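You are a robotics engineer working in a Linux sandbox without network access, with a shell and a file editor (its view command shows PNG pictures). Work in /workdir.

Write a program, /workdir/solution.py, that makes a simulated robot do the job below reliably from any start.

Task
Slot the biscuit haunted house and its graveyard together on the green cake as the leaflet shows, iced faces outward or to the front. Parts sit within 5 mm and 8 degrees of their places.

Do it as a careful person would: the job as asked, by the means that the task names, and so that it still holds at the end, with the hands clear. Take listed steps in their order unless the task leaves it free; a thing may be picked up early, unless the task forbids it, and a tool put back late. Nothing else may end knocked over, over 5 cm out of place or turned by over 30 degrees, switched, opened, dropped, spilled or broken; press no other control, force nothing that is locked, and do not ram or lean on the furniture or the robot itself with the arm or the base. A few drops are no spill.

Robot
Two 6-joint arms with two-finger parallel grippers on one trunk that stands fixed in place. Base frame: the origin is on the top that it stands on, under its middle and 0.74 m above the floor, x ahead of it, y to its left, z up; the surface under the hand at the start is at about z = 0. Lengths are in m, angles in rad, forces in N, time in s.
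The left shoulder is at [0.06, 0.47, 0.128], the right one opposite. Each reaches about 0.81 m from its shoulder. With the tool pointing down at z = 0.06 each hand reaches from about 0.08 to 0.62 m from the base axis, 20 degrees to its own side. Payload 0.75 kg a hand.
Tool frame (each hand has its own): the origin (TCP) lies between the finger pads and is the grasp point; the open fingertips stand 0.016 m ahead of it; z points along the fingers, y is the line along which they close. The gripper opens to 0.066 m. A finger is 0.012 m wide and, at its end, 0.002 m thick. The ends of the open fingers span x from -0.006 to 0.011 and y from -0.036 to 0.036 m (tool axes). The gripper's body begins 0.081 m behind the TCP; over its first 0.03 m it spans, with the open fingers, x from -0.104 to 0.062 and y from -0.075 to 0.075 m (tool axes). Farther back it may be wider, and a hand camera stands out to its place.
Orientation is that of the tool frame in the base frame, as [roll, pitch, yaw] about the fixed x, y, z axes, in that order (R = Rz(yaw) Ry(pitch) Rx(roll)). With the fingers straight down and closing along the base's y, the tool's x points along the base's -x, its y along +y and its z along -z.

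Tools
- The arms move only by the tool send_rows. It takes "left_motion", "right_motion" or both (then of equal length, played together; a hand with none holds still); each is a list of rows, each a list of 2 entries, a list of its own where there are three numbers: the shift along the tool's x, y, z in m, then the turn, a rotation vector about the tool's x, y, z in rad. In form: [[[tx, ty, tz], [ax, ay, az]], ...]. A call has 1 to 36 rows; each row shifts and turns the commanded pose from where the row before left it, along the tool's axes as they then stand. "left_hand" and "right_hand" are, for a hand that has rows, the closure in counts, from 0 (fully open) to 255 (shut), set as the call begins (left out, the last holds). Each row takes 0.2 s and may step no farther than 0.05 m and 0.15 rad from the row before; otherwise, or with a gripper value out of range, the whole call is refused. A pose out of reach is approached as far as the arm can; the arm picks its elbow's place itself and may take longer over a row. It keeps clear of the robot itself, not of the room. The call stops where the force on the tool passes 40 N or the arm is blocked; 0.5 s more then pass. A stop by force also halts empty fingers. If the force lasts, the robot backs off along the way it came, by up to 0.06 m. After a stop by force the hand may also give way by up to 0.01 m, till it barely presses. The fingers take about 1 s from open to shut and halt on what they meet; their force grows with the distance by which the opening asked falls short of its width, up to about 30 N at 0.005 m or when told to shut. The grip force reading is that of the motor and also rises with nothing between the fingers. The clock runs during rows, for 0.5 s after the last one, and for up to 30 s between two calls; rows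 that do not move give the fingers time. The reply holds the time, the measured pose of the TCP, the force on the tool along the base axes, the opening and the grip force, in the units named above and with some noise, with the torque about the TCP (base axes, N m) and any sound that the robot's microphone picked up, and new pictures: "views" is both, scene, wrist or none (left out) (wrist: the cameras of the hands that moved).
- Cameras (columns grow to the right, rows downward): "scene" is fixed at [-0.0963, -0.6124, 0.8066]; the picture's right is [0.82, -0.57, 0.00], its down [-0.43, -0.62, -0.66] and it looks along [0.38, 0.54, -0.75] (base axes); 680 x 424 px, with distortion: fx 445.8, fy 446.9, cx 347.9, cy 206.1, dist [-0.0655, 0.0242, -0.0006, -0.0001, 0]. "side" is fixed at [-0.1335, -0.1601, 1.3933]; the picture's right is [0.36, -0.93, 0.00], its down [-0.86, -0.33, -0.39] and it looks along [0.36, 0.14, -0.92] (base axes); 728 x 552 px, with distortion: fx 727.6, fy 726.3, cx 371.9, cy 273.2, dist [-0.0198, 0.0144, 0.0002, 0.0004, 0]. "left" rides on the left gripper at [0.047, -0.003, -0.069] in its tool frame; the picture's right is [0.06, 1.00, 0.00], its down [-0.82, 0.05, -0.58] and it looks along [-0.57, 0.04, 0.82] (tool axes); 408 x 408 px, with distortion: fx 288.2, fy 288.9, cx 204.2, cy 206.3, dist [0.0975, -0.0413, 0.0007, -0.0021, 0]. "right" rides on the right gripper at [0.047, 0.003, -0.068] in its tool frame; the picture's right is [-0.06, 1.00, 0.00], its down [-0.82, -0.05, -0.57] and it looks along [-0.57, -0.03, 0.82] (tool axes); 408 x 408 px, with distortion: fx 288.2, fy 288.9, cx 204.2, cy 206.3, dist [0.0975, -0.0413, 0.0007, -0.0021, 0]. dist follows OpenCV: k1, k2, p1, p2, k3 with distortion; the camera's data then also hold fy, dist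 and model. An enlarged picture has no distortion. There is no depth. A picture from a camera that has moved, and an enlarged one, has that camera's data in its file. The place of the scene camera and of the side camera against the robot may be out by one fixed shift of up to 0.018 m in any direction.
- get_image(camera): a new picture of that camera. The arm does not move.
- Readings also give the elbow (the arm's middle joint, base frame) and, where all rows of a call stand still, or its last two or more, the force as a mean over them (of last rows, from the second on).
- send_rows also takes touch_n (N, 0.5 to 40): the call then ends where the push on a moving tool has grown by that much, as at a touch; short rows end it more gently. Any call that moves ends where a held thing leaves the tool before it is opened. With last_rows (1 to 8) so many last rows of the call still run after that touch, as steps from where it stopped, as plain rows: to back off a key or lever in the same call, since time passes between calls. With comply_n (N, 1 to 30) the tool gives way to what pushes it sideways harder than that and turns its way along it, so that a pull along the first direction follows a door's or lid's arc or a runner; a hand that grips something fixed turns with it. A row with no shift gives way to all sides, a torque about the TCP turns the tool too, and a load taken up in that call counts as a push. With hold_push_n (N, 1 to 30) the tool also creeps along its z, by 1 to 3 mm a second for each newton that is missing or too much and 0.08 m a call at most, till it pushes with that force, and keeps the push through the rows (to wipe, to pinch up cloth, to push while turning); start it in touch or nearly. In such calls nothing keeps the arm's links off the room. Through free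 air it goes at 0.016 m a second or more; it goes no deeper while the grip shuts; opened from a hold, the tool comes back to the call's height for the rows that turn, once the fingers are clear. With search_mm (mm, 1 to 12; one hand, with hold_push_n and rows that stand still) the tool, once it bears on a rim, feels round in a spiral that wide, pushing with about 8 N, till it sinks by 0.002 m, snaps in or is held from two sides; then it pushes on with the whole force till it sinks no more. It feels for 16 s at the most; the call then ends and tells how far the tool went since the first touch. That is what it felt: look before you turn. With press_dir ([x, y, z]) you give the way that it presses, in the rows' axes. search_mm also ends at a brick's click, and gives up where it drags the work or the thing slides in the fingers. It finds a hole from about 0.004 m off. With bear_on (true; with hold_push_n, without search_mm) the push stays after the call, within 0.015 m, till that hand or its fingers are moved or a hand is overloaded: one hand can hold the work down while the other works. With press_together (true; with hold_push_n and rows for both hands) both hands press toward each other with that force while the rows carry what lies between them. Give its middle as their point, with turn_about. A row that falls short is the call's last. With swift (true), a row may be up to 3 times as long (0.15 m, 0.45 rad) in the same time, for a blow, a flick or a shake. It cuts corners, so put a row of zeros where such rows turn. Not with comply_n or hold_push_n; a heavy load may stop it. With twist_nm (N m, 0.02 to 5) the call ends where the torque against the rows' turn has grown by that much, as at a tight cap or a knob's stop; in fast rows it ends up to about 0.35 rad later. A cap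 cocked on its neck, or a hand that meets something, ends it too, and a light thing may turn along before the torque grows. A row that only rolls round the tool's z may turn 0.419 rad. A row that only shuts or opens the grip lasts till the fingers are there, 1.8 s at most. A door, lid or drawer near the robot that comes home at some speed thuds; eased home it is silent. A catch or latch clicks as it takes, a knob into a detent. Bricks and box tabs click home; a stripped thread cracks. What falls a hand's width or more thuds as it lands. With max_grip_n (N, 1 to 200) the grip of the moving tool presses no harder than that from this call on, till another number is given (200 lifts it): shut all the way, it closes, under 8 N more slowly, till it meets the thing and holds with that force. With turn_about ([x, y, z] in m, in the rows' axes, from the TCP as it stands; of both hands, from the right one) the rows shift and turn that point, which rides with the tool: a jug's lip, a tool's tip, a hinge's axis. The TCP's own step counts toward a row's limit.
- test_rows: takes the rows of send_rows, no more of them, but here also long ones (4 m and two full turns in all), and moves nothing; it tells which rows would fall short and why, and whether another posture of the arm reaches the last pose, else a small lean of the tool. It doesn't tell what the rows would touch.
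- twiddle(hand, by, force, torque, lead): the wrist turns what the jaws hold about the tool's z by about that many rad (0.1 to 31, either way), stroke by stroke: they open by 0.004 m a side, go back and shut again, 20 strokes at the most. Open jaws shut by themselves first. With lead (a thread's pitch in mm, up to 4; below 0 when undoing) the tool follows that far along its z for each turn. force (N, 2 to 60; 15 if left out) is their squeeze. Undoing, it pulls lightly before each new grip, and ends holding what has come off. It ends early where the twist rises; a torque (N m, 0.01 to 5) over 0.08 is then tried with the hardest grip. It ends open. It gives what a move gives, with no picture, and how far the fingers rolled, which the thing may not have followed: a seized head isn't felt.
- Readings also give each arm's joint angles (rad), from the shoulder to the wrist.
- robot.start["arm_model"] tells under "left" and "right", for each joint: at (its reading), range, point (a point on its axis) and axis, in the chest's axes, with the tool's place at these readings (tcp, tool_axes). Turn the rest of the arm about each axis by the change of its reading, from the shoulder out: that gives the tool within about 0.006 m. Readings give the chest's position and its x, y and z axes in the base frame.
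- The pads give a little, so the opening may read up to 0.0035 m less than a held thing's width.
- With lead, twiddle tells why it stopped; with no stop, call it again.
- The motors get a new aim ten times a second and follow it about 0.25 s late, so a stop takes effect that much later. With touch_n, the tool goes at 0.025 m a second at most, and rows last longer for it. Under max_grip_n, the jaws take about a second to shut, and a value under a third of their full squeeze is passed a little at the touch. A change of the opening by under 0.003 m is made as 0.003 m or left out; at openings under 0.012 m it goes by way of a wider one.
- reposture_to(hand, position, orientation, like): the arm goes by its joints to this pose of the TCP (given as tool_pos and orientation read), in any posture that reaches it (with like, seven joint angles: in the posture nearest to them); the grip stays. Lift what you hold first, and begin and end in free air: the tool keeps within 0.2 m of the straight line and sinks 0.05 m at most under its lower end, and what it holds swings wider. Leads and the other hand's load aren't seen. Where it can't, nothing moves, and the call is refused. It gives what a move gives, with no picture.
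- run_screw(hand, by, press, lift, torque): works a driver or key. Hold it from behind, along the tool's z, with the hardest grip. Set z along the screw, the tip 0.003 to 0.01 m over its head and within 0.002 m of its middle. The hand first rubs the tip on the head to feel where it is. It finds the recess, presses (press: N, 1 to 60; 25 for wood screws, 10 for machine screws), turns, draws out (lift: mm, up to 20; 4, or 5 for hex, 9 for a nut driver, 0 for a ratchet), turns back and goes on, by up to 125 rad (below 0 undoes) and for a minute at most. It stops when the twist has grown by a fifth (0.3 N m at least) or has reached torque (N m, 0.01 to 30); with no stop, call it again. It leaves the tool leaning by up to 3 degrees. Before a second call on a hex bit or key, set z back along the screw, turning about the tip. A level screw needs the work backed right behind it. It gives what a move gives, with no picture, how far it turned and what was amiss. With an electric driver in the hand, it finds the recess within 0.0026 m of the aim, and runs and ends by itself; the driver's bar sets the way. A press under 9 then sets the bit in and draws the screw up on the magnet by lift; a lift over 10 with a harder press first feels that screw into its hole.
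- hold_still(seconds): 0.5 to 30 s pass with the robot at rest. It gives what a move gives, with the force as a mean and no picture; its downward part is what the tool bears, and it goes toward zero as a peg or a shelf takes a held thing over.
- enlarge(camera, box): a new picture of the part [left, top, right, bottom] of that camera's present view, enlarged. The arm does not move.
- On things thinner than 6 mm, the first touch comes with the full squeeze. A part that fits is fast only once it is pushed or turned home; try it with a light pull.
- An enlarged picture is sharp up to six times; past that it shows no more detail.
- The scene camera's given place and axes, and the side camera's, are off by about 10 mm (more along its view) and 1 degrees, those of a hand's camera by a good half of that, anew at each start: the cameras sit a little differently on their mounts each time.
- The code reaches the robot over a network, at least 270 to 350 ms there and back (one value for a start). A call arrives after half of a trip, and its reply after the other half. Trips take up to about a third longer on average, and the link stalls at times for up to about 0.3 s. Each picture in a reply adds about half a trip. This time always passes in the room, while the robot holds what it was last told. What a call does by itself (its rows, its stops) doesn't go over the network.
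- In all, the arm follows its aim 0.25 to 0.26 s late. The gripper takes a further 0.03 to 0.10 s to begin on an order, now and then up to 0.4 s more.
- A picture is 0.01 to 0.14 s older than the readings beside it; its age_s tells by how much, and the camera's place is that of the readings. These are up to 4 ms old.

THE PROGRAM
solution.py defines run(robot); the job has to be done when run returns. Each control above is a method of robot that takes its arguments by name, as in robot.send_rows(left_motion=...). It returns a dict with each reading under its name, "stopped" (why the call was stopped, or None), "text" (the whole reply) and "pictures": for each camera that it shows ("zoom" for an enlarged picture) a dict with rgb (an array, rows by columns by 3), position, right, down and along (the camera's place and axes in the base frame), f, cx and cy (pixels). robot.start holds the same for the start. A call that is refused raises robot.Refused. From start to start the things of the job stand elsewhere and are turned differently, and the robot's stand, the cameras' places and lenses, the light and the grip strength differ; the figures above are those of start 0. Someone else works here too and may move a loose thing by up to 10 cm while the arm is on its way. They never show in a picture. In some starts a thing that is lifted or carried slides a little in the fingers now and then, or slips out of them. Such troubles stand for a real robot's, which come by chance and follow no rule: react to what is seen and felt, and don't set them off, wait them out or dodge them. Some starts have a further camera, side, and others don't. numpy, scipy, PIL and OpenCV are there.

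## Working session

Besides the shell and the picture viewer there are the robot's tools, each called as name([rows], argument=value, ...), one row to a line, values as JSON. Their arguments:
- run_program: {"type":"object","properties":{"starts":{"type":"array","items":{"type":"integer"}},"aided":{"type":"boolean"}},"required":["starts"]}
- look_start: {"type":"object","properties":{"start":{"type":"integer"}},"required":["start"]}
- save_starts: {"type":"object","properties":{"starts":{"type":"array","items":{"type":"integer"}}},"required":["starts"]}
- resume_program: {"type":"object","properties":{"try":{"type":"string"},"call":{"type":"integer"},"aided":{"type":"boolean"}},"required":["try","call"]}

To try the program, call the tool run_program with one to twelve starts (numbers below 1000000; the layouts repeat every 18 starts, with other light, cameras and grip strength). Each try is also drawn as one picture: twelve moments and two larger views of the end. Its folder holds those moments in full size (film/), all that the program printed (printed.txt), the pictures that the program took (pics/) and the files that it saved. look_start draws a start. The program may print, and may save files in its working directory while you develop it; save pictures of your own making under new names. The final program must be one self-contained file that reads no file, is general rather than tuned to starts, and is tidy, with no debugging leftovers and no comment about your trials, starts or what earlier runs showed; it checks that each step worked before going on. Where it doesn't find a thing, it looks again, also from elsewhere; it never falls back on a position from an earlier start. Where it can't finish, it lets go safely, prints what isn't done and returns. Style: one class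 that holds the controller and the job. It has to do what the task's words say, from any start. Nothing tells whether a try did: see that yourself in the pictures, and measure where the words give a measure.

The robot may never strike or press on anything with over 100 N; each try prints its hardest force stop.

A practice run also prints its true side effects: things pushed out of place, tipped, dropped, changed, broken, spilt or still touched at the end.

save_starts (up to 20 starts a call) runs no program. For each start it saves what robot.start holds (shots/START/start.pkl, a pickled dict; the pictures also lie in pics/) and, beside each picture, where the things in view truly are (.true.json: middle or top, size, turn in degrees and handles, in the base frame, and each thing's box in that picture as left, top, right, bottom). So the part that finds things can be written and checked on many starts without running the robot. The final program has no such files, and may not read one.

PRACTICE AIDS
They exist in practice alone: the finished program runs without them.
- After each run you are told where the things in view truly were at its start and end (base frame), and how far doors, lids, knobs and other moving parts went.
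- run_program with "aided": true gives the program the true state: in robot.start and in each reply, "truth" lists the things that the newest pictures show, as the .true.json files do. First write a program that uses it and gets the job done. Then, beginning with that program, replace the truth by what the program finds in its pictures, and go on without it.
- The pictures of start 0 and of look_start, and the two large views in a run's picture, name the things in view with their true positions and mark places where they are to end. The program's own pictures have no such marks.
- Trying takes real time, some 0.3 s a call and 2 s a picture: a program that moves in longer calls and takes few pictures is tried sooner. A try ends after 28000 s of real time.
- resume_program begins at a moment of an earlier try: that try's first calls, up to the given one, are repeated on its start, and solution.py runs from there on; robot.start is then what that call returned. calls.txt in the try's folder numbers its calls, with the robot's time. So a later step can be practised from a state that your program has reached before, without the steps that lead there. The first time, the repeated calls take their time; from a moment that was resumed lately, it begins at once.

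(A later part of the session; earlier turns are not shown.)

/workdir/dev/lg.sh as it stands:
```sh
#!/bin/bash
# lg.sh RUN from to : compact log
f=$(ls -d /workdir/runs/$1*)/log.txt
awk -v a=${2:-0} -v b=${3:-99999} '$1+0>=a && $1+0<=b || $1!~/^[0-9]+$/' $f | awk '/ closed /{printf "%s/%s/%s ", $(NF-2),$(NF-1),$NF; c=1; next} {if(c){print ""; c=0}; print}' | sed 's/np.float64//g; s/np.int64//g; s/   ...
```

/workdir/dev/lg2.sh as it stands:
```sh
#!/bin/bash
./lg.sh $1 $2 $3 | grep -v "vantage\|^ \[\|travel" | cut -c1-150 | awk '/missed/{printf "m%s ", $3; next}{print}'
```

```bash
cd /workdir/dev; grep WALL ../runs/057_start108/log.txt | sed 's/\([0-9]\.[0-9][0-9][0-9]\)[0-9]*/\1/g' | cut -c1-200; for s in 105 110 111; do echo; echo "# $s"; ./lg2.sh 057_start$s | grep "lean\|lifted\|/.*/" | sed 's/\(m[0-9.]* \)\{6,\}/MMM /g' | cut -c1-70 | tr '\n' ';' | cut -c1-700; done; echo; awk '$4!="-"{printf "%.1f>%s ", 66*(1-$4/255), $5}' ../runs/057_start110/read.txt | cut -c200-1100; echo;  awk '$4!="-"{printf "%.1f>%s ", 66*(1-$4/255), $5}' ../runs/057_start111/read.txt | cut -c3200-3900
```

```text
111 WALL [-0.346, -0.695, 2.172, -0.003, 1.209, -0.000] 557.896 [375.43  44.65  21.04] -0.249 [-14.71   3.67]
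143 WALL [-0.598, -0.489, 2.068, 0.000, 1.211, -0.003] 553.048 [375.43  44.65  21.04] -0.249 [-14.71   3.67]
171 WALL [-0.797, -0.429, 2.041, 0.000, 1.212, -0.001] 550.077 [375.43  44.65  21.04] -0.249 [-14.71   3.67]
196 WALL [-1.100, -0.396, 2.024, 0.000, 1.215, -0.005] 550.626 [375.43  44.65  21.04] -0.249 [-14.71   3.67]

# 105
156 lean 10.0 4.24;10.6/6.4/4.2 ;168 lifted 5.9 2.3;200 lean 0.0 17.351;MMM 10.9/6.4/1.8 ;239 lifted 6.4 1.2;274 lean 0.0 0.365;10.4/5.9/3.1 ;284 lifted 5.9 3.4;320 lean 0.0 31.855;MMM 10.9/6.2/2.2 ;360 lifted 6.2 2.0;

# 110
145 lean 0.0 40.0;MMM 10.9/6.2/1.3 ;212 lean 0.0 36.109;280 lean 0.0 22.877;349 lean 0.0 34.605;417 lean 0.0 28.281;485 lean 0.0 40.0;555 lean 0.0 27.944;624 lean 0.0 10.15;694 lean 0.0 12.589;761 lean 0.0 40.0;830 lean 0.0 31.135;901 lean 0.0 22.46;968 lean 0.0 18.759;1037 lean 0.0 34.94;1109 lean 0.0 29.167;1180 lean 0.0 40.0;1249 lean 0.0 7.072;1316 lean 0.0 40.0;1385 lean 0.0 39.951;1453 lean 0.0 33.909;1522 lean 0.0 36.431;1589 lean 0.0 40.0;1658 lean 0.0 40.0;1728 lean 0.0 7.486;1796 lean 0.0 40.0;1864 lean 0.0 40.0;1935 lean 0.0 10.072;2004 lean 0.0 25.332;2075 lean 0.0 9.314;2144 lean 0.0 32.525;2213 lean 0.0 33.654;2283 lean 0.0 7.614;2352 lean 0.0 11.991;2420 lean 0.0 25.034;2489 l

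# 111
142 lean 0.0 5.916;10.6/6.1/2.1 ;151 lifted 6.1 2.2;184 lean 2.0 4.641;252 lean 0.0 4.932;318 lean 0.0 6.474;384 lean 0.0 4.034;450 lean 0.0 3.751;519 lean 0.0 3.728;587 lean 0.0 3.631;655 lean 0.0 2.163;724 lean 0.0 4.814;794 lean 2.0 3.744;862 lean 0.0 4.693;928 lean 0.0 6.364;1002 lean 6.0 0.984;1072 lean 0.0 5.088;1146 lean 0.0 2.413;1215 lean 0.0 1.441;1283 lean 0.0 1.198;1353 lean 0.0 1.573;1423 lean 0.0 0.638;1495 lean 0.0 1.31;1566 lean 0.0 2.311;1635 lean 0.0 1.746;1704 lean 0.0 0.489;1774 lean 0.0 0.569;1785 lean 0.0 2.107;1855 lean 0.0 1.459;1923 lean 0.0 1.6;1993 lean 0.0 2.75;2064 lean 0.0 40.0;2132 lean 0.0 8.972;2202 lean 0.0 15.327;2271 lean 0.0 18.422;2340 lean 0.0 40.0;2411

3>14.8/0.0 10.6>10.9/0.0 14.5>14.8/0.1 10.6>10.9/0.1 14.8>14.8/0.0 10.6>10.9/0.1 14.5>14.8/0.0 10.6>10.9/0.1 14.2>13.7/0.0 10.6>10.9/0.0 15.8>16.0/0.0 10.6>10.9/0.0 15.3>14.8/0.1 10.6>10.9/0.2 15.5>16.0/0.1 10.6>10.9/0.1 14.8>14.8/0.1 10.6>10.9/0.1 14.5>14.8/0.0 10.6>10.9/0.1 6.5>6.2/2.1 15.8>16.4/0.1 10.6>10.1/0.0 14.5>14.0/0.0 10.6>10.1/0.1 14.5>14.0/0.1 10.6>10.1/0.1 15.8>16.4/0.1 10.6>10.1/0.0 14.5>14.0/0.1 10.6>10.1/0.0 14.5>14.0/0.0 10.6>10.1/0.0 14.5>14.0/0.1 10.6>10.1/0.0 15.5>15.2/0.0 10.6>10.1/0.1 15.5>15.2/0.0 10.6>10.1/0.0 15.3>15.2/0.1 10.6>10.1/0.1 15.5>15.2/0.1 10.6>10.1/0.1 14.2>14.0/0.1 10.6>10.1/0.1 15.8>16.4/0.1 10.6>10.1/0.1 22.0>22.2/0.2 10.6>10.1/0.0 15.5>15.2/0.0 10.6>10.1/0.1 15.3>15.2/0.0 10.6>10.1/0.1 14.5>14.0/0.1 10.6>10.1/0.1 15.5>15.2/0.1 10.6>10.1/0.2 14.5>14.0/0.0 10.6>10.1/0.0 14.5>14.0/0.0 10.6>10.1/0.1 15.5>15.2/0.0 10.6>10.1/0.0 14.5>14.0/0.0 10.6>10.1/

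/0.1 10.6>11.1/0.0 15.5>15.1/0.0 10.6>11.1/0.0 15.8>16.1/0.2 10.6>11.1/0.0 14.5>14.1/0.0 10.6>11.1/0.0 15.3>15.1/0.0 10.6>11.1/0.1 15.5>15.1/0.1 10.6>11.1/0.1 15.5>15.1/0.1 10.6>11.1/0.0 14.2>14.1/0.0 10.6>11.1/0.0 22.0>22.1/0.1 10.6>11.1/0.0 15.8>16.1/0.1 10.6>11.1/0.1 14.2>14.1/0.2 10.6>11.1/0.0 15.8>16.1/0.0 10.6>11.1/0.1 15.3>15.1/0.0 10.6>11.1/0.0 14.5>14.1/0.0 10.6>11.1/0.0 14.5>14.1/0.1 10.6>11.1/0.0 14.2>14.1/0.0 10.6>11.1/0.1 14.8>15.1/0.1 10.6>11.1/0.0 14.8>15.1/0.0 10.6>11.1/0.0 15.8>16.1/0.1 10.6>11.1/0.0 14.8>15.1/0.0 10.6>11.1/0.0 14.5>14.1/0.0 10.6>11.1/0.0 15.3>15.1/0.1 10.6>11.1/0.1 14.2>14.1/0.1 10.6>11.1/0.0 14.2>14.1/0.0 10.6>11.1/0.1 15.5>15.1/0.2 10.6>11.1/0.2 15.3>15.1/
```

```bash
cd /workdir/dev; wc -l src/*; cat build.sh; cat src/e_hand.py
```

```text
    18 src/0_head.py
   185 src/a_math.py
   127 src/b_shapes.py
   258 src/c_vision.py
   134 src/d_kit.py
   107 src/e_hand.py
   296 src/m_motion.py
   335 src/n_look.py
   128 src/p_job.py
   351 src/q_steps.py
  1939 total
#!/bin/bash
# usage: build.sh [experiment.py]  -> /workdir/solution.py
cd /workdir/dev
cat src/*.py > /workdir/solution.py
if [ -n "$1" ]; then cat dbg.py "$@" >> /workdir/solution.py; fi
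python -m py_compile /workdir/solution.py && wc -l /workdir/solution.py


# ---------------------------------------------------------------- the robot's own shape (mm)

PINCH = np.array([4.5, 0, 14]) * MM
WIDE_OPEN = 66 * MM
RUN_UP, PINCH_STROKE = 10.5 * MM, 4.3 * MM
GENTLE_GRIP, SURE_GRIP = 4, 1.6
SWING_LIMIT = 1.2e-4
HANDOVER_COST = 5
LEANS = np.arange(0, 15, 2) * DEG
HAND_BLOCKS = [block(-22, 23, -76, 76, -101, -70), block(22, 65, -12, 12, -93, -70),
               block(-112, -39, -28, 28, -140, -92), block(-39, 33, -32, 32, -230, -84)]
FINGER_BLOCKS = [block(-2, 11, 0, 4, 12, 17.5), block(-4, 13, 0, 8, 3, 12), block(-9, 15, 1, 13, -8, 3),
                 block(-15, 19, 2, 20, -26, -8), block(-26, 28, 2, 26, -72, -26)]
UPPER_BLOCKS = [block(-22, 22, -25, 25, 0, 315), block(-10, 90, -35, 35, 270, 330)]
FOREARM_BLOCKS = [block(-22, 22, -25, 25, 0, 150), block(-32, 32, -36, 36, 150, 310)]
PEDESTAL = [(prism(rectangle(-101, 101, -90, 90, 61), -128, -48), HERE)]
TURRET = [(block(-30, 30, -56, 56, -48, 7), HERE)]
POLE = [(prism(circle(5, 0, 55), 0, 75), HERE), (block(-25, 25, -25, 25, 0, 700), pose(0.02 * X) @ spin(Y, -0.32)),
        (block(-190, -50, -70, 70, 590, 740), HERE)]
MIRROR = np.diag([1.0, -1.0, 1.0, 1.0])

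HAND_BALLS = np.vstack([balls_of(b, size, 5) for b, size in zip(HAND_BLOCKS, (27, 23, 26, 36))])
JUTTING_BALLS = np.vstack([balls_of(b, 27) for b in HAND_BLOCKS[:3]])
FINGER_BALLS = np.vstack([balls_of(b, size) for b, size in zip(FINGER_BLOCKS, (4.5, 8, 12, 17, 23))])
UPPER_BALLS = np.vstack([balls_of(b, size, 2) for b, size in zip(UPPER_BLOCKS, (45, 33))])[3:]
FOREARM_BALLS = np.vstack([balls_of(b, size, 3) for b, size in zip(FOREARM_BLOCKS, (45, 55))])
GUARD_FINGER = np.array([(3, -2, 7, 16), (0, 2, -25, 27), (20, 18, -48, 17), (-16, 16, -45, 19)]) * MM
GUARD_HAND = np.array([(14, 72, -77, 10), (-16, 77, -73, 6), (51, 0, -83, 19), (-85, 0, -101, 33),
                       (0, 45, -88, 18), (0, 0, -120, 36), (0, 0, -180, 36)]) * MM


def finger_poses(gap):
    return [side @ pose(gap / 2 * Y) for side in (HERE, MIRROR)]


def finger_solids(T, gap):
    return [(b, T @ F) for b in FINGER_BLOCKS for F in finger_poses(gap)]


def hand_solids(T, gap):
    return [(b, T) for b in HAND_BLOCKS] + finger_solids(T, gap)


def hand_balls(gap):
    return np.vstack([HAND_BALLS] + [moved_balls(F, FINGER_BALLS) for F in finger_poses(gap)])


def guard_balls(gap):
    """The hand as the robot takes it when it keeps clear of itself."""
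    half = np.vstack([GUARD_HAND, moved_balls(pose(gap / 2 * Y), GUARD_FINGER)])
    return np.vstack([half, moved_balls(MIRROR, half)])


def random_grips(shape, random):
    """Tool poses, in a part's frame, that pinch its faces from all sides, and the cost of each."""
    count = 1500 if shape.round else 24000
    widest = 1.3 * SWING_LIMIT / shape.area
    points = random.uniform(*np.clip(shape.box, (-widest, 0, 0), (widest, 1, 0)), (count, 3))
    base = spin(X, 90 * DEG) @ spin(Z, math.pi * random.integers(0, 2, count)) @ pose(-PINCH)
    grips = spin(Z, random.uniform(-math.pi, math.pi, count)) @ base
    if shape.round:
        return pose(shape.centre) @ spin(Y, random.uniform(0, 2 * math.pi, count)) @ grips @ pose(3 * MM * Z), np.zeros(count)
    grips = pose(points) @ grips
    pad = apply(grips, PINCH + np.array([(0, 0, 0), (-6, 0, 2), (6, 0, 2)]) * MM)
    depth = -from_outline(shape, pad)
    keep = (depth[:, 0] > 3.5 * MM) & (depth.min(axis=1) > 0)
    grips, depth = grips[keep][:12000], depth[keep][:12000]
    keep = room_of(moved_balls(grips, HAND_BALLS), [(shape, HERE)], 5 * MM) > 2 * MM
    cost = short_of(depth, np.array([12, 9, 9]) * MM, 4 * MM).mean(axis=1) + (way_out(shape, grips) / 0.08) ** 2
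    return grips[keep], cost[keep]


def way_out(shape, grips):
    """How far the tool has to draw back till its fingers are clear of the part."""
    local = apply(invert(grips), shape.balls[:, :3])
    deep = np.where(abs(local[..., 0]) < 35 * MM, shape.balls[:, 3] - local[..., 2], 0)
    return deep.max(axis=-1) + 32 * MM


def drawn_back(T, distance):
    return T @ pose(-np.multiply.outer(distance, Z))


def squared(grip):
    """The nearest grip in which the fingers lie flat on a biscuit's faces."""
    y, z = Z * np.sign(grip[2, 1]), unit(grip[:3, 2] * (1, 1, 0))
    return pose(apply(grip, PINCH) * (1, 1, 0), np.array([np.cross(y, z), y, z]).T) @ pose(-PINCH)


def lever(shape, T, grips):
    """The way from the pinch to the centre of mass, for a part at this pose."""
    return (T[..., :3, :3] @ (shape.centre - apply(grips, PINCH))[..., None])[..., 0]


def swing(shape, T, grips):
    """How hard a part's weight turns it between the fingers; at one, a light pinch still holds."""
    torque = np.cross(lever(shape, T, grips), Z) * shape.area
    return abs((torque * (T @ grips)[..., :3, 1]).sum(axis=-1)) / SWING_LIMIT


def leverage(shape, T, grips):
    """The cost of a part's weight twisting it in the fingers."""
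    arm, turning = lever(shape, T, grips), swing(shape, T, grips)
    cost = turning ** 2 + short_of(1.1, turning, 0.1) + (length(arm[..., :2]) / 0.05) ** 2
    return np.where(turning < 1.8, cost + short_of(-arm[..., 2], 0.01, 0.03), np.inf)
```

```bash
cd /workdir/dev; cat src/m_motion.py
```

```text
class Builder:
    """Controls both arms and builds the house. A step that fails raises RuntimeError."""

    def __init__(self, robot):
        self.robot = robot
        self.random = np.random.default_rng(0)
        self.arms = self.left, self.right = [self.new_arm(name) for name in ("left", "right")]
        self.cake, self.scene, self.sightings = None, None, []
        self.racks = {}
        self.parts = [Record(kind=kind, shape=SHAPES[kind], rack=side, seat=standing(x, y, 6), pose=None, place=None)
                      for side, seats in SEATS.items() for kind, x, y in seats]
        self.parts.append(Record(kind="pumpkin", shape=SHAPES["pumpkin"], rack=None, pose=None, place=None))

    # ------------------------------------------------------------ arms: state

    def new_arm(self, name):
        """An arm's state. Its errors are the joints' offsets, the camera's and the base's;
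        its grip is the tool's pose in the frame of the part that it holds, its load. Barred are
        the postures that the robot has declined."""
        start = self.robot.start
        shoulder = np.add(start["chest position"], start["arm_model"][name]["point"][1])
        side = np.sign(shoulder[1])
        arm = Record(name=name, side=side, shoulder=shoulder, errors=np.zeros(17), load=None, grip=None,
                     way_back=None, barred=[],
                     signs=np.array([-side, 1, 1, -side, 1, -side]), lens=make_view(start["pictures"][name]))
        self.read(arm, start)
        arm.aim = arm.joints + give(arm.joints)[0]
        arm.mount = invert(shifted(chain(arm.joints)[0], shoulder)) @ arm.lens.pose
        return arm

    def read(self, arm, reply):
        """Takes the joint angles from a reply, sharpened by the finer reading of the tool."""
        q = np.delete(reply[arm.name + "_joint angles"], 2) * arm.signs
        T = shifted(chain(q)[0], arm.shoulder)
        R = Rotation.from_euler("xyz", reply[arm.name + "_orientation"]).as_matrix()
        miss = np.r_[reply[arm.name + "_tool_pos"] - T[:3, 3], turn_vector(R @ T[:3, :3].T)]
        J, weight = jacobian(q), np.repeat([50.0, 0.4], 3)
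        arm.joints = q + np.linalg.solve(J.T @ (weight[:, None] * J) + np.eye(6), J.T @ (weight * miss))
        arm.gap, arm.squeeze = reply[arm.name + "_finger_gap"], reply[arm.name + "_grasp_force"]

    def other(self, arm):
        return self.right if arm is self.left else self.left

    def base(self, arm):
        return pose(arm.shoulder) @ twist(np.r_[arm.errors[12:], 0])

    def frames(self, arm, q):
        """Where the upper arm, the forearm and the tool truly are at these joint readings."""
        return [self.base(arm) @ F for F in frames(q + arm.errors[:6])]

    def tool(self, arm, q=None):
        return self.frames(arm, arm.joints if q is None else q)[2]

    def mount(self, arm):
        return arm.mount @ twist(arm.errors[6:12])

    def joints(self, arm, T):
        """The joint readings at which the tool is truly at this pose."""
        return joints_for(invert(self.base(arm)) @ T) - arm.errors[:6]

    def holder(self, part):
        return next((arm for arm in self.arms if arm.load is part), None)

    def where(self, part):
        arm = self.holder(part)
        return self.tool(arm) @ invert(arm.grip) if arm else part.pose

    # ------------------------------------------------------------ arms: moving

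    def holds(self, arm):
        return arm.squeeze > 0.4

    def declined(self, arm, aims):
        """Asks the robot, before anything moves, which of these joint angles it cannot go through."""
        aims = aims[::-1][::1 + len(aims) // 36][::-1]
        reply = self.robot.test_rows(**{arm.name + "_motion": rows_through([arm.aim] + aims)})
        short = re.search(r"fall short: row (\d+)", reply["text"])
        self.note("barred", arm.name, aims[int(short[1]) - 1], reply["text"][28:110]) if short else 0
        return aims[int(short[1]) - 1] if short else None

    def send(self, arm, aims, alarms=15, **options):
        """Sends rows that lead the arm's aim through these joint angles. A light pinch can be
        taken for a lost one; the rows then go on, as long as the fingers still feel their load."""
        steps = [arm.aim]
        for aim in aims:
            far, turned = apart(frames(steps[-1])[2], frames(aim)[2])
            count = 2 + int(max(far / 0.046, turned / 0.138, abs(aim - steps[-1]).max() / 0.16))
            steps += list(np.linspace(steps[-1], aim, count)[1:])
        rows = rows_through(steps)
        for first in range(0, len(rows), 36):
            try:
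                reply = self.robot.send_rows(**{arm.name + "_motion": rows[first:first + 36]}, **options)
            except self.robot.Refused as refusal:
                raise RuntimeError(f"the {arm.name} arm refused: {refusal}") from refusal
            for each in self.arms:
                self.read(each, reply)
            stop = reply["stopped"] or ("out of reach" if "out of reach" in reply["text"] else "")
            arm.aim = arm.joints if reply["stopped"] else steps[min(first + 36, len(rows))]
            self.note("stop", arm.name, stop[:60], [(each.gap * 1e3, each.squeeze) for each in self.arms]) if stop else 0
            if any(each.load for each in self.arms) and not any(map(self.holds, self.arms)):
                raise RuntimeError("it has slipped out of the fingers")
            row = re.search(r"row (\d+).*left the tool", stop)
            if row and alarms:
                return self.send(arm, steps[first + int(row[1]):] + steps[-1:], alarms - 1)
            if stop:
                raise RuntimeError(f"the {arm.name} arm stopped: {stop}")

    def follow(self, arm, path, **options):
        """Moves through joint angles, leading each joint by its sag and friction, then lets the
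        aim rest where the joints hold still. What is missed corrects the reckoned aim."""
        aims, way, before = [], np.zeros(6), arm.joints
        for q in path:
            sag, friction = give(q)
            way = np.where(abs(q - before) > 1e-5, np.sign(q - before), way)
            aims.append(q + sag + way * friction)
            before = q
        declined = self.declined(arm, aims) if len(path) > 4 else None
        if declined is not None:
            arm.barred.append(declined)
            raise RuntimeError(f"the {arm.name} arm cannot reach there")
        self.send(arm, aims + [aims[-1]] * 2 + [path[-1] + sag], **options)
        arm.aim = arm.aim - 0.6 * (path[-1] - arm.joints)

    def slide(self, arm, *goals, step=0.015):
        """Moves the tool in straight lines through some poses."""
        path, start = [], self.tool(arm)
        for goal in goals:
            far, turned = apart(start, goal)
            count = 1 + int(1.8 * max(far / step, turned / (6 * step)))
            path += [self.joints(arm, blend(start, goal, t)) for t in eased(count)]
            start = goal
        if abs(np.diff([arm.joints] + path, axis=0)).max() > 0.5:
            raise RuntimeError(f"the {arm.name} arm cannot go straight there")
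        needed = abs(path - arm.joints).max(axis=0) > 0.0015
        self.follow(arm, np.where(needed, path, arm.joints))

    def settle(self, arm, goal, frame, within, tries=8):
        """Nudges the fewest joints, again and again, till a frame that rides with the tool is at
        its goal within so many mm along, and mrad about, its axes."""
        scale = np.array(within) * MM
        for attempt in range(tries + 1):
            F = self.tool(arm) @ frame
            miss = untwist(invert(F) @ goal @ frame) / scale
            if abs(miss).max() < 1 + 0.1 * attempt or attempt == tries:
                self.note("settled", arm.name, attempt, miss * within)
                return
            J = np.kron(np.eye(2), F[:3, :3].T) @ jacobian(arm.joints + arm.errors[:6], frame[:3, 3]) / scale[:, None]
            A = J * JOINT_SETS[:, None]
            nudges = np.linalg.solve(A.swapaxes(1, 2) @ A + 400 * np.eye(6), (miss @ A)[..., None])[..., 0]
            risk = JOINT_SETS @ (((J * NUDGE_NOISE) ** 2).sum(axis=0) + 1e-3)
            self.follow(arm, [arm.joints + nudges[np.argmin(length(miss - nudges @ J.T) ** 2 + risk)]])

    def ask_fingers(self, arm, gap, force=200):
        self.send(arm, [arm.aim], max_grip_n=force, **{arm.name + "_hand": int(round(255 * (1 - gap / WIDE_OPEN)))})

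    def set_fingers(self, arm, gap):
        if abs(gap - arm.gap) > 3 * MM:
            self.ask_fingers(arm, gap)

    # ------------------------------------------------------------ arms: keeping clear

    def things(self, *without):
        """The solids of the job that no hand holds."""
        solids = [(CAKE, self.cake)] + [(RACK, T) for T in self.racks.values()]
        return solids + [(part.shape, part.pose) for part in self.parts if part.pose is not None
                         and not self.holder(part) and not any(part is other for other in without)]

    def surroundings(self, *without):
        """All that stands still. Till a rack is found, its whole side is kept clear of."""
        solids = self.things(*without) + [(shape, self.scene @ T) for shape, T in ROOM] + POLE
        return solids + [(RACK_ZONES[side], self.scene) for side in SEATS if side not in self.racks]

    def body(self, arm, q=None, gap=None):
        """The solids of an arm, now or at these joint readings."""
        upper, fore, tool = self.frames(arm, arm.joints if q is None else q)
        return ([(b, upper) for b in UPPER_BLOCKS] + [(b, fore) for b in FOREARM_BLOCKS]
                + hand_solids(tool, arm.gap if gap is None else gap))

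    def loaded_body(self, arm):
        return self.body(arm) + ([(arm.load.shape, self.where(arm.load))] if arm.load else [])

    def base_room(self, arm, q, balls):
        """How far the hand is from the arm's base, which the robot guards by the joints' readings.
        Round a posture that it has declined, the room counts as smaller."""
        postures = np.vstack([q] + arm.barred)
        hand = moved_balls(frames(postures)[2], balls)
        turret = moved_balls(spin(Z, -postures[:, 0]) @ frames(postures)[2], balls)
        room, declined = np.split(np.minimum(room_of(hand, PEDESTAL), room_of(turret, TURRET)), [len(q)])
        likeness = np.exp(-(length((q[:, None] - postures[len(q):]) * JOINT_TRAVEL) / 0.04) ** 2)
        return room - (likeness * (np.maximum(declined, 0) + 1 * MM)).max(axis=1, initial=0)

    def room(self, arm, q, solids, gap=None):
        """For a stack of joint readings, how far the arm is from the solids and from itself.
        Without a gap, the hand is as it is now, with its load."""
        upper, fore, tool = self.frames(arm, q)
        load = [moved_balls(invert(arm.grip), arm.load.shape.balls)] if gap is None and arm.load else []
        balls, guarded = [np.vstack([hand(arm.gap if gap is None else gap)] + load) for hand in (hand_balls, guard_balls)]
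        links = np.hstack([moved_balls(upper, UPPER_BALLS), moved_balls(fore, FOREARM_BALLS)])
        return np.min([
            room_of(moved_balls(tool, balls), solids, 0.02), room_of(links, solids, 0.02),
            room_of(moved_balls(invert(upper) @ tool, balls), [(b, HERE) for b in UPPER_BLOCKS], 0.02),
            room_of(moved_balls(invert(fore) @ tool, JUTTING_BALLS), [(FOREARM_BLOCKS[1], HERE)], 0.02) + 5 * MM,
            self.base_room(arm, q, guarded) + 2 * MM], axis=0)

    def strain(self, arm, stages, cost, gap, solids, least=2 * MM):
        """Adds to the costs of some choices what the postures and the tight spots of their tool
        poses cost, stage by stage; infinite where one is out of reach or too near something."""
        cost, q = np.array(cost, float), np.zeros((len(stages), len(cost), 6))
        spare, room = np.full((2, len(cost)), 1.0)
        left = np.flatnonzero(np.isfinite(cost))
        for k, poses in enumerate(stages):
            q[k, left] = self.joints(arm, poses[left])
            spare[left] = np.minimum(spare[left], spare_travel(q[k, left]))
            left = left[(spare[left] > 0.03 * (least > 0)) & (abs(q[k, left] - q[0, left]).max(axis=1) < 1.2)]
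        for k in range(len(stages)):
            room[left] = np.minimum(room[left], self.room(arm, q[k, left], solids, gap))
            left = left[room[left] > least]
        total = np.full(len(cost), np.inf)
        total[left] = (cost + short_of(spare, 0.4, 0.25) + short_of(room, least + 7 * MM, 3 * MM))[left]
        return total

    def route(self, arm, goal, margin, steady):
        """Corners of a free way to some joint angles, or None. Next to its ends the way may be
        as tight as they are. On a steady way the load does not swing."""
        solids = self.surroundings() + self.loaded_body(self.other(arm))
        nodes = np.array([arm.joints, goal])
        tight = self.room(arm, nodes, solids) - 1.5 * MM
        steady = steady and arm.load is not None and arm.load.shape.area > 0.003

        def turning(q):
            return swing(arm.load.shape, self.tool(arm, q) @ invert(arm.grip), arm.grip)

        def free(q):
            away = length((q[:, None] - nodes[:2]) * JOINT_TRAVEL)
            clear = self.room(arm, q, solids) > np.minimum((tight + 0.12 * away).min(axis=1), margin)
            return clear & (turning(q) < max(turning(nodes[:2]).max(), 1) + 0.3) if steady else clear

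        known = {}
        for spread in (0, 0.03, 0.06, 0.1, 0.15, 0.2):
            if spread:
                share = np.clip(self.random.uniform(-0.3, 1.3, (250, 1)), 0, 1)
                q = arm.joints + share * (goal - arm.joints) + self.random.normal(0, 2 * spread, (250, 6)) * (0, 0, 0, 1, 1, 1)
                tools = shifted(self.tool(arm, q), self.random.normal(spread * Z, 0.7 * spread, (250, 3)))
                if steady:
                    T = tools @ invert(arm.grip)
                    tools = pose(T[:, :3, 3], about(Z, yaw_of(T) + 90 * DEG)) @ UPRIGHT @ arm.grip
                q = self.joints(arm, tools)
                q = q[spare_travel(q) > 0.05]
                nodes = np.vstack([nodes, q[free(q)][:16]])
            ways = length((nodes[:, None] - nodes) * JOINT_TRAVEL)
            while True:
                costs = ways + 0.03
                for pair, is_free in known.items():
                    costs[pair] *= is_free
                totals, before = dijkstra(costs, indices=0, return_predecessors=True)
                if not np.isfinite(totals[1]):
                    break
                corners = [1]
                while corners[0]:
                    corners.insert(0, before[corners[0]])
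                for a, b in zip(corners, corners[1:]):
                    if (a, b) not in known:
                        known[a, b] = free(np.linspace(nodes[a], nodes[b], 3 + int(ways[a, b] / 0.008))).all()
                    if not known[a, b]:
                        break
                else:
                    return nodes[corners]
        return None

    def travel(self, arm, goal, make_room=True):
        """Moves to joint angles by a free way; the other arm makes room if it has to."""
        other = self.other(arm)
        crowded = make_room and self.room(arm, goal[None], self.loaded_body(other))[0] < 12 * MM
        corners = None if crowded else self.route(arm, goal, 14 * MM, True)
        if corners is None and make_room:
            self.park(other)
            corners = self.route(arm, goal, 14 * MM, True)
        if corners is None:
            corners = self.route(arm, goal, 6 * MM, False)
        if corners is None:
            raise RuntimeError(f"the {arm.name} arm has no free way")
        self.note("travel", arm.name, (self.tool(arm, corners[1:])[:, :3, 3] * 1e3).round().astype(int).tolist())
        path = []
        for start, end in zip(corners, corners[1:]):
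            count = 2 + int(1.8 * max(length((end - start) * JOINT_TRAVEL) / 0.04, abs(end - start).max() / 0.14))
            path += [start + (end - start) * t for t in eased(count)]
        self.follow(arm, path)

    def park(self, arm):
        """Takes the arm to its own side, clear of the work."""
        height = 0.33 if arm.load else 0.26
        T = pose((0.35, arm.side * 0.36, height), about(Y, 165 * DEG))
        if apart(T, self.tool(arm))[0] > 0.02:
            self.travel(arm, self.joints(arm, T), make_room=False)
```

```bash
cd /workdir/dev; cat src/q_steps.py
```

```text
    # ------------------------------------------------------------ handling a part

    def outline_points(self, part, T):
        return apply(T, part.shape.marks)

    def close_on_round(self, arm, part):
        """Shuts the fingers gently on the pumpkin. If the other hand holds it off their middle,
        one finger meets it first; the other hand then has to give way."""
        self.ask_fingers(arm, 36 * MM)
        for force in (GENTLE_GRIP, 6, 6):
            self.ask_fingers(arm, 0, force)
            self.send(arm, [arm.aim] * 6)
            self.note("closed", part.kind, force, arm.gap * 1e3, arm.squeeze)
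            if 20 * MM < arm.gap < 28.5 * MM:
                return self.ask_fingers(arm, 0, GENTLE_GRIP)
            if self.holder(part):
                self.ask_fingers(self.holder(part), 0, 1)
        raise RuntimeError("the fingers did not close on it")

    def close_on(self, arm, part):
        """Pinches a biscuit lightly. Fingers that meet it at speed dent it, so they are first
        set to a narrow range of openings, from which one short, slow stroke ends just on it.
        They close by whole millimetres, and reach that range from whole millimetres above it."""
        enough, empty = SURE_GRIP + 60 * part.shape.area, 0
        for attempt in range(30):
            if attempt or arm.gap < RUN_UP + 3.5 * MM:
                self.ask_fingers(arm, RUN_UP + self.random.choice((4, 5)) * MM + self.random.uniform(-0.3, 0.3) * MM)
            self.ask_fingers(arm, RUN_UP)
            start = arm.gap
            self.note("missed", start * 1e3) if not -0.27 * MM < arm.gap - RUN_UP < (0.24 + 0.01 * attempt) * MM else 0
            if -0.27 * MM < arm.gap - RUN_UP < (0.24 + 0.01 * attempt) * MM:
                self.ask_fingers(arm, arm.gap - PINCH_STROKE, GENTLE_GRIP)
                self.send(arm, [arm.aim] * 2, max_grip_n=200)
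                self.note("closed", part.kind, start * 1e3, arm.gap * 1e3, arm.squeeze)
                giver = self.holder(part)
                if arm.squeeze >= max(enough, SURE_GRIP) or (giver and giver.squeeze < min(arm.squeeze, 1)):
                    return
                enough, empty = enough - 0.2, empty + (arm.gap < 5.7 * MM and not self.holds(arm))
                if empty == 2:
                    break
        raise RuntimeError("the fingers did not close on it")

    def check_grip(self, arm, views, spread, afresh=False):
        """Measures how the load lies in the fingers, within a spread in the tool's axes; gives how
        far that was off. Afresh, it is expected to lie flat between them."""
        part, tool = arm.load, self.tool(arm)
        before = tool @ invert(arm.grip)
        if part.shape.round:
            spread = (2, 1, 2, 8, 12, 8) if afresh else (1, 0.5, 1, 3, 3, 3)
        prior = tool @ invert(squared(arm.grip)) if afresh and not part.shape.round else None
        fit = self.fit_part(part, views, before, spread, tool @ pose(PINCH), prior)
        if (fit.count < 25 and afresh) or (fit.count > 8 and fit.support < 0.4):
            raise RuntimeError("it is not to be seen in the fingers")
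        arm.grip = invert(fit.pose) @ tool
        self.note("grip", arm.squeeze, untwist(invert(pose(PINCH)) @ invert(arm.grip) @ squared(arm.grip) @ pose(PINCH))[[1, 3, 5]] * (1e3, 1 / DEG, 1 / DEG))
        return length(self.outline_points(part, fit.pose) - self.outline_points(part, before)).max()

    def pinch(self, arm, part, grip):
        """Goes in from the drawn-back pose and shuts the fingers lightly on the part."""
        at = self.where(part)
        goal, start = at @ grip, drawn_back(at @ grip, way_out(part.shape, grip))
        self.settle(arm, start, pose(PINCH), (3, 2, 4, 25, 25, 25), 3)
        arm.way_back = start
        if arm.gap < 18 * MM:
            near = drawn_back(start, -10 * MM)
            self.slide(arm, near)
            self.settle(arm, near, pose(PINCH), (2, 1, 1.5, 15, 20, 15), 5)
        self.slide(arm, goal)
        self.settle(arm, goal, pose(PINCH), (1.3, 0.6, 1.3, 15, 20, 15), 6)
        grip = invert(at) @ self.tool(arm)
        if part.shape.round:
            self.close_on_round(arm, part)
            return grip
        self.close_on(arm, part)
        return squared(grip)

    def let_go(self, arm):
        """Opens the fingers and draws them off the part."""
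        part = arm.load
        part.pose, arm.way_back = self.where(part), drawn_back(self.tool(arm), way_out(part.shape, arm.grip))
        arm.load = None
        self.set_fingers(arm, self.opening(part, True))
        self.go_back(arm)

    def go_back(self, arm):
        goal, arm.way_back = arm.way_back, None
        self.slide(arm, goal)

    def reachable_grip(self, arm, part, grip):
        """The grip, leaned no more than the robot needs to reach it with a little to spare."""
        inward = 2.5 * MM * unit((arm.shoulder - part.pose[:3, 3]) * (1, 1, 0))
        for lean in LEANS:
            T = self.leaned(arm, part.pose @ grip, lean)
            way = [self.joints(arm, shifted(T, inward + lift * Z)) for lift in np.arange(0.05, -0.005, -0.01)]
            declined = self.declined(arm, [q + give(q)[0] for q in way])
            if declined is None:
                self.note("lean", lean / DEG, self.base_room(arm, self.joints(arm, T[None]), guard_balls(arm.gap))[0] * 1e3)
                return invert(part.pose) @ T
        arm.barred.append(declined)
        raise RuntimeError(f"the {arm.name} arm cannot reach it")

    def take(self, arm, part, grip):
        """Picks a part up, after a last look from close by."""
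        self.set_fingers(arm, self.opening(part))
        T = self.leaned(arm, part.pose @ grip, self.least_leans(arm, part, part.pose @ grip[None])[0])
        self.travel(arm, self.joints(arm, drawn_back(T, way_out(part.shape, grip))))
        view = self.look(arm)
        if part.rack and not self.fit_rack(part.rack, view, self.racks[part.rack], 0.38):
            self.find_rack(part.rack)
            raise RuntimeError("its rack is not where it was")
        spread = (1.5, 1.5, 1.5, 2, 1, 2) if part.shape.round else (1.5, 0.5, 1.0, 3, 1, 0.5)
        fit = self.fit_part(part, [view], part.pose, spread)
        if fit.support < 0.4:
            part.last, part.pose = part.pose, part.pose if part.rack else None
            raise RuntimeError("it is not where it was")
        part.pose = fit.pose
        arm.grip, arm.load, part.rack = self.pinch(arm, part, self.reachable_grip(arm, part, grip)), part, None
        T = self.tool(arm)
        arm.way_back = None
        self.slide(arm, shifted(T, 20 * MM * Z), step=6 * MM)
        self.slide(arm, shifted(T, 50 * MM * Z))
        self.note("lifted", arm.gap * 1e3, arm.squeeze)

    def hand_over(self, giver, meeting, grip):
        """Passes the load to the other hand, which takes it with this grip."""
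        part, taker = giver.load, self.other(giver)
        self.travel(giver, self.joints(giver, meeting @ giver.grip))
        points = self.outline_points(part, self.where(part))
        views = self.two_looks(taker, [points], self.loaded_body(giver), self.face(part, meeting), steep=(0, 60))
        self.check_grip(giver, views, (3, 1.5, 3, 3, 10, 1), afresh=True)
        goal, gap = self.where(part) @ grip, self.opening(part)
        if not np.isfinite(self.strain(taker, [goal[None]], [0], gap, self.body(giver, gap=gap), 0)[0]):
            raise RuntimeError("the hands would meet")
        self.set_fingers(taker, gap)
        self.travel(taker, self.joints(taker, drawn_back(goal, way_out(part.shape, grip))), make_room=False)
        taker.grip = self.pinch(taker, part, grip)
        taker.load, taker.way_back = part, None
        self.let_go(giver)

    def face(self, part, T):
        return None if part.shape.round else T[:3, 2]

    def post_watcher(self, arm, place, goal):
        """Measures the load and what will carry it, and leaves the free hand where it sees the load
        go into its place. Gives the points to watch."""
        part = arm.load
        mouth = self.above(arm, place, goal, place.mouth + 3 * MM)
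        tools = [mouth @ arm.grip, goal @ place.release @ arm.grip]
        tools.append(drawn_back(tools[-1], way_out(part.shape, arm.grip)))
        later = [(part.shape, mouth)] + [s for T in tools for s in self.body(arm, self.joints(arm, T), self.opening(part))]
        edges = apply(self.cake, CAKE.edges[:, :3])
        nearby = edges[np.argsort(length(edges - goal[:3, 3]))[:120:6]] + 2 * MM * Z
        points = [self.outline_points(part, mouth), nearby, self.outline_points(part, self.where(part))]
        views = self.two_looks(self.other(arm), points, self.body(arm), self.face(part, goal), later)
        if all([self.true_up(view).astray for view in views]):
            self.follow_cake(self.other(arm))
            raise RuntimeError("the cake is not where it was")
        for carrier in self.parts:
            if carrier.kind in place.on:
                meant = self.cake @ carrier.place.poses[0]
                carrier.pose = self.fit_part(carrier, views, carrier.pose, (0.3, 0.3, 0.3, 0.7, 0.3, 0.2), prior=meant).pose
        self.check_grip(arm, views, (3, 0.5, 3, 3, 10, 0.7), afresh=True)
        return np.vstack([points[0], nearby, self.outline_points(part, goal)])

    def put(self, arm, place, choice):
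        """Lowers the load into its place, lets go, and checks that it sits there."""
        part, goal = arm.load, self.goals(place)[choice]

        def at(lift):
            return self.above(arm, place, goal, lift) @ arm.grip

        def bring(lift, within, step=8 * MM):
            self.slide(arm, at(lift), step=step)
            self.settle(arm, at(lift), invert(arm.grip), within)

        def height():
            return (self.where(part) - goal @ place.release)[2, 3]

        def watch():
            return [self.true_up(self.look(self.other(arm), around))]

        def slipped():
            return self.check_grip(arm, watch(), (2, 0.25, 2, 0.5, 3, 0.3)) > 1.5 * MM

        self.travel(arm, self.joints(arm, at(place.clear)))
        around = self.post_watcher(arm, place, goal)
        goal = self.goals(place)[choice]
        if not np.isfinite(self.putting_cost(arm, part, place, goal, arm.grip[None], [0], -1.5 * MM)[0]):
            raise RuntimeError("it has shifted in the fingers")
        arm.way_back = at(place.clear)
        bring(place.clear, (2, 4, 2, 20, 20, 20))
        if place.skew:
            self.slide(arm, at(place.mouth + 8 * MM))
            slipped()
            bring(place.mouth + 8 * MM, (0.6, 1.5, 0.9, 15, 20, 8))
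        for _ in range(3):
            self.slide(arm, at(place.mouth + 4 * MM), step=6 * MM)
            if not slipped():
                break
        foot = invert(arm.grip)
        entry = self.joints(arm, at(place.mouth - 1 * MM))
        rise = np.eye(6)[1] / jacobian(entry + arm.errors[:6], foot[:3, 3])[2, 1]
        self.settle(arm, self.tool(arm, entry + 3.2 * MM * rise), foot, (0.4, 0.9, 0.4, 10, 8, 8))
        for depth in (5.5 * MM, 7 * MM):
            drop = place.mouth - depth - height()
            self.follow(arm, [arm.joints + t * drop * rise for t in eased(4)])
            blocked = slipped()
            self.note("found", untwist(invert(goal @ place.release) @ self.where(part)) * 1e3)
            if height() < place.mouth - (1.8 if blocked else 3) * MM:
                break
            if blocked:
                raise RuntimeError("it does not go in")
        for _ in range(3 + int(place.mouth / 0.02)):
            if height() < 2.5 * MM and (part.shape.round or apart(self.where(part), goal @ place.release)[1] < 2 * DEG):
                break
            bring(max(height() - 0.022, 1 * MM), (1.0, 1.0, 1.0, 15, 15, 15), 5 * MM)
            slipped()
            self.note("found", untwist(invert(goal @ place.release) @ self.where(part)) * 1e3)
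        if height() > place.mouth - 3 * MM:
            raise RuntimeError("it does not go in")
        self.let_go(arm)
        if not self.sits(part, goal, watch()):
            views = self.two_looks(self.other(arm), [self.outline_points(part, goal)], self.body(arm), self.face(part, goal))
            if not self.sits(part, goal, [self.true_up(view) for view in views]):
                if part.shape.round:
                    part.last, part.pose = part.pose, None
                raise RuntimeError("it does not sit right")
        part.place = place

    def sits(self, part, goal, views):
        """Measures a part that has been let go; whether it is at its goal."""
        fit = self.fit_part(part, views, goal, (1.5, 2, 0.5, 2, 1, 2))
        off, askew = apart(fit.pose, goal, part.shape.centre)
        self.note("PLACED", part.kind, fit.support, untwist(invert(goal) @ fit.pose) * np.repeat([1e3, 1 / DEG], 3))
        part.pose = fit.pose
        return fit.support > 0.45 and off < 3.5 * MM and askew < 5 * DEG

    def set_down(self, arm):
        """Lays a load that cannot be placed on a free spot of the table, as flat as the hand allows."""
        shape, count = arm.load.shape, 4000
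        T = pose(self.random.uniform((0.1, -0.5, 0), (0.5, 0.5, 0), (count, 3)), Rotation.random(count, self.random).as_matrix())
        balls = moved_balls(T, shape.balls)
        T[:, 2, 3] = 4 * MM - (balls[..., 2] - balls[..., 3]).min(axis=1)
        cost = np.where(room_of(moved_balls(T, shape.balls), self.things()) > 0.03, 100 * apply(T, shape.centre)[:, 2], np.inf)
        low = T @ arm.grip
        stages = [low, shifted(low, 0.05 * Z), drawn_back(low, way_out(shape, arm.grip))]
        cost = self.strain(arm, stages, cost, self.opening(arm.load), self.surroundings())
        if not np.isfinite(cost.min()):
            raise RuntimeError("there is no room to lay it down")
        self.travel(arm, self.joints(arm, stages[1][cost.argmin()]))
        self.slide(arm, low[cost.argmin()], step=6 * MM)
        part = arm.load
        self.let_go(arm)
        part.last, part.pose = part.pose, None

    # ------------------------------------------------------------ the job

    def recover(self):
        """After trouble: notes what has left the fingers, and backs out of tight spots."""
        for arm in self.arms:
            if arm.load and not self.holds(arm):
                arm.load.last, arm.load.pose, arm.load = self.where(arm.load), None, None
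            if arm.way_back is not None:
                if not arm.load:
                    self.set_fingers(arm, max(arm.gap, 22 * MM))
                self.go_back(arm)

    def carry(self, part, place):
        """Takes a part from wherever it is to a place."""
        if part.pose is None:
            if not part.shape.round:
                raise RuntimeError("lost")
            self.find_pumpkin(part)
            if part.pose is None:
                raise RuntimeError("it is nowhere to be seen")
        for _ in range(4):
            plan = self.best_plan(part, place)
            self.note("plan", part.kind, plan.cost, *([plan.arm.name, "handover" if plan.meeting is not None else "", apply(plan.grip, PINCH) * 1e3, plan.grip[:3, 2]] if np.isfinite(plan.cost) else []))
            if not np.isfinite(plan.cost):
                break
            if not self.holder(part):
                self.take(plan.arm, part, plan.grip)
            if plan.meeting is None:
                return self.put(plan.arm, place, plan.goal)
            self.hand_over(plan.arm, plan.meeting, plan.second)
        raise RuntimeError("no grip takes it there")

    def fill(self, place):
        """Brings a part of the right kind to a place; whether that worked."""
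        part = None
        for _ in range(14):
            try:
                self.recover()
                if part is None or part.rack:
                    part = self.choose(place)
                self.carry(part, place)
                return True
            except RuntimeError as trouble:
                self.note("TROUBLE", place.kind, trouble)
                print(f"{place.kind}: {trouble}")
        self.free_hands()
        return False

    def choose(self, place):
        """The part for a place that leaves the easiest ways for the others of its kind."""
        spare = [part for part in self.parts if part.kind == place.kind and not part.place]
        spare = [part for part in spare if part.pose is not None] or spare[:1]
        if len(spare) == 1:
            return spare[0]
        places = [place] + [later for later in LEAFLET if later.kind == place.kind and later is not place][1 - len(spare):]
        costs = np.array([[self.plan(part, later).cost for part in spare] for later in places])
        self.note("choose", costs.round(1).tolist())
        costs = np.vstack([np.minimum(costs[0], 1000), np.minimum(costs[1:], 25)])
        return spare[linear_sum_assignment(costs + self.random.uniform(0, 1, costs.shape))[1][0]]

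    def prepare(self):
        """Calibrates the arms and finds the things of the job."""
        self.learn_arms()
        for side in SEATS:
            self.find_rack(side)
        pumpkin = self.parts[-1]
        pumpkin.last = self.racks["right"] @ pose(RACK.middle)
        self.find_pumpkin(pumpkin)
        for arm in self.arms:
            self.hone(arm)

    def free_hands(self):
        """Lets go of everything safely and takes both arms away from the work."""
        for arm in self.arms * 3:
            try:
                self.recover()
                if arm.load:
                    self.set_down(arm)
                self.park(arm)
            except RuntimeError as trouble:
                print(f"clearing the {arm.name} hand: {trouble}")

    def build(self):
        """Does the job in the leaflet's order and tells what is left undone."""
        try:
            self.prepare()
            for place in LEAFLET:
                self.note("=====", place.kind)
                if all(part.place for part in self.parts if part.kind in place.on):
                    self.fill(place)
        except RuntimeError as trouble:
            print(f"cannot begin: {trouble}")
        self.free_hands()
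        undone = [part.kind for part in self.parts if not part.place]
        print("Not in place: " + ", ".join(undone) if undone else "The house and its graveyard are built.")
```

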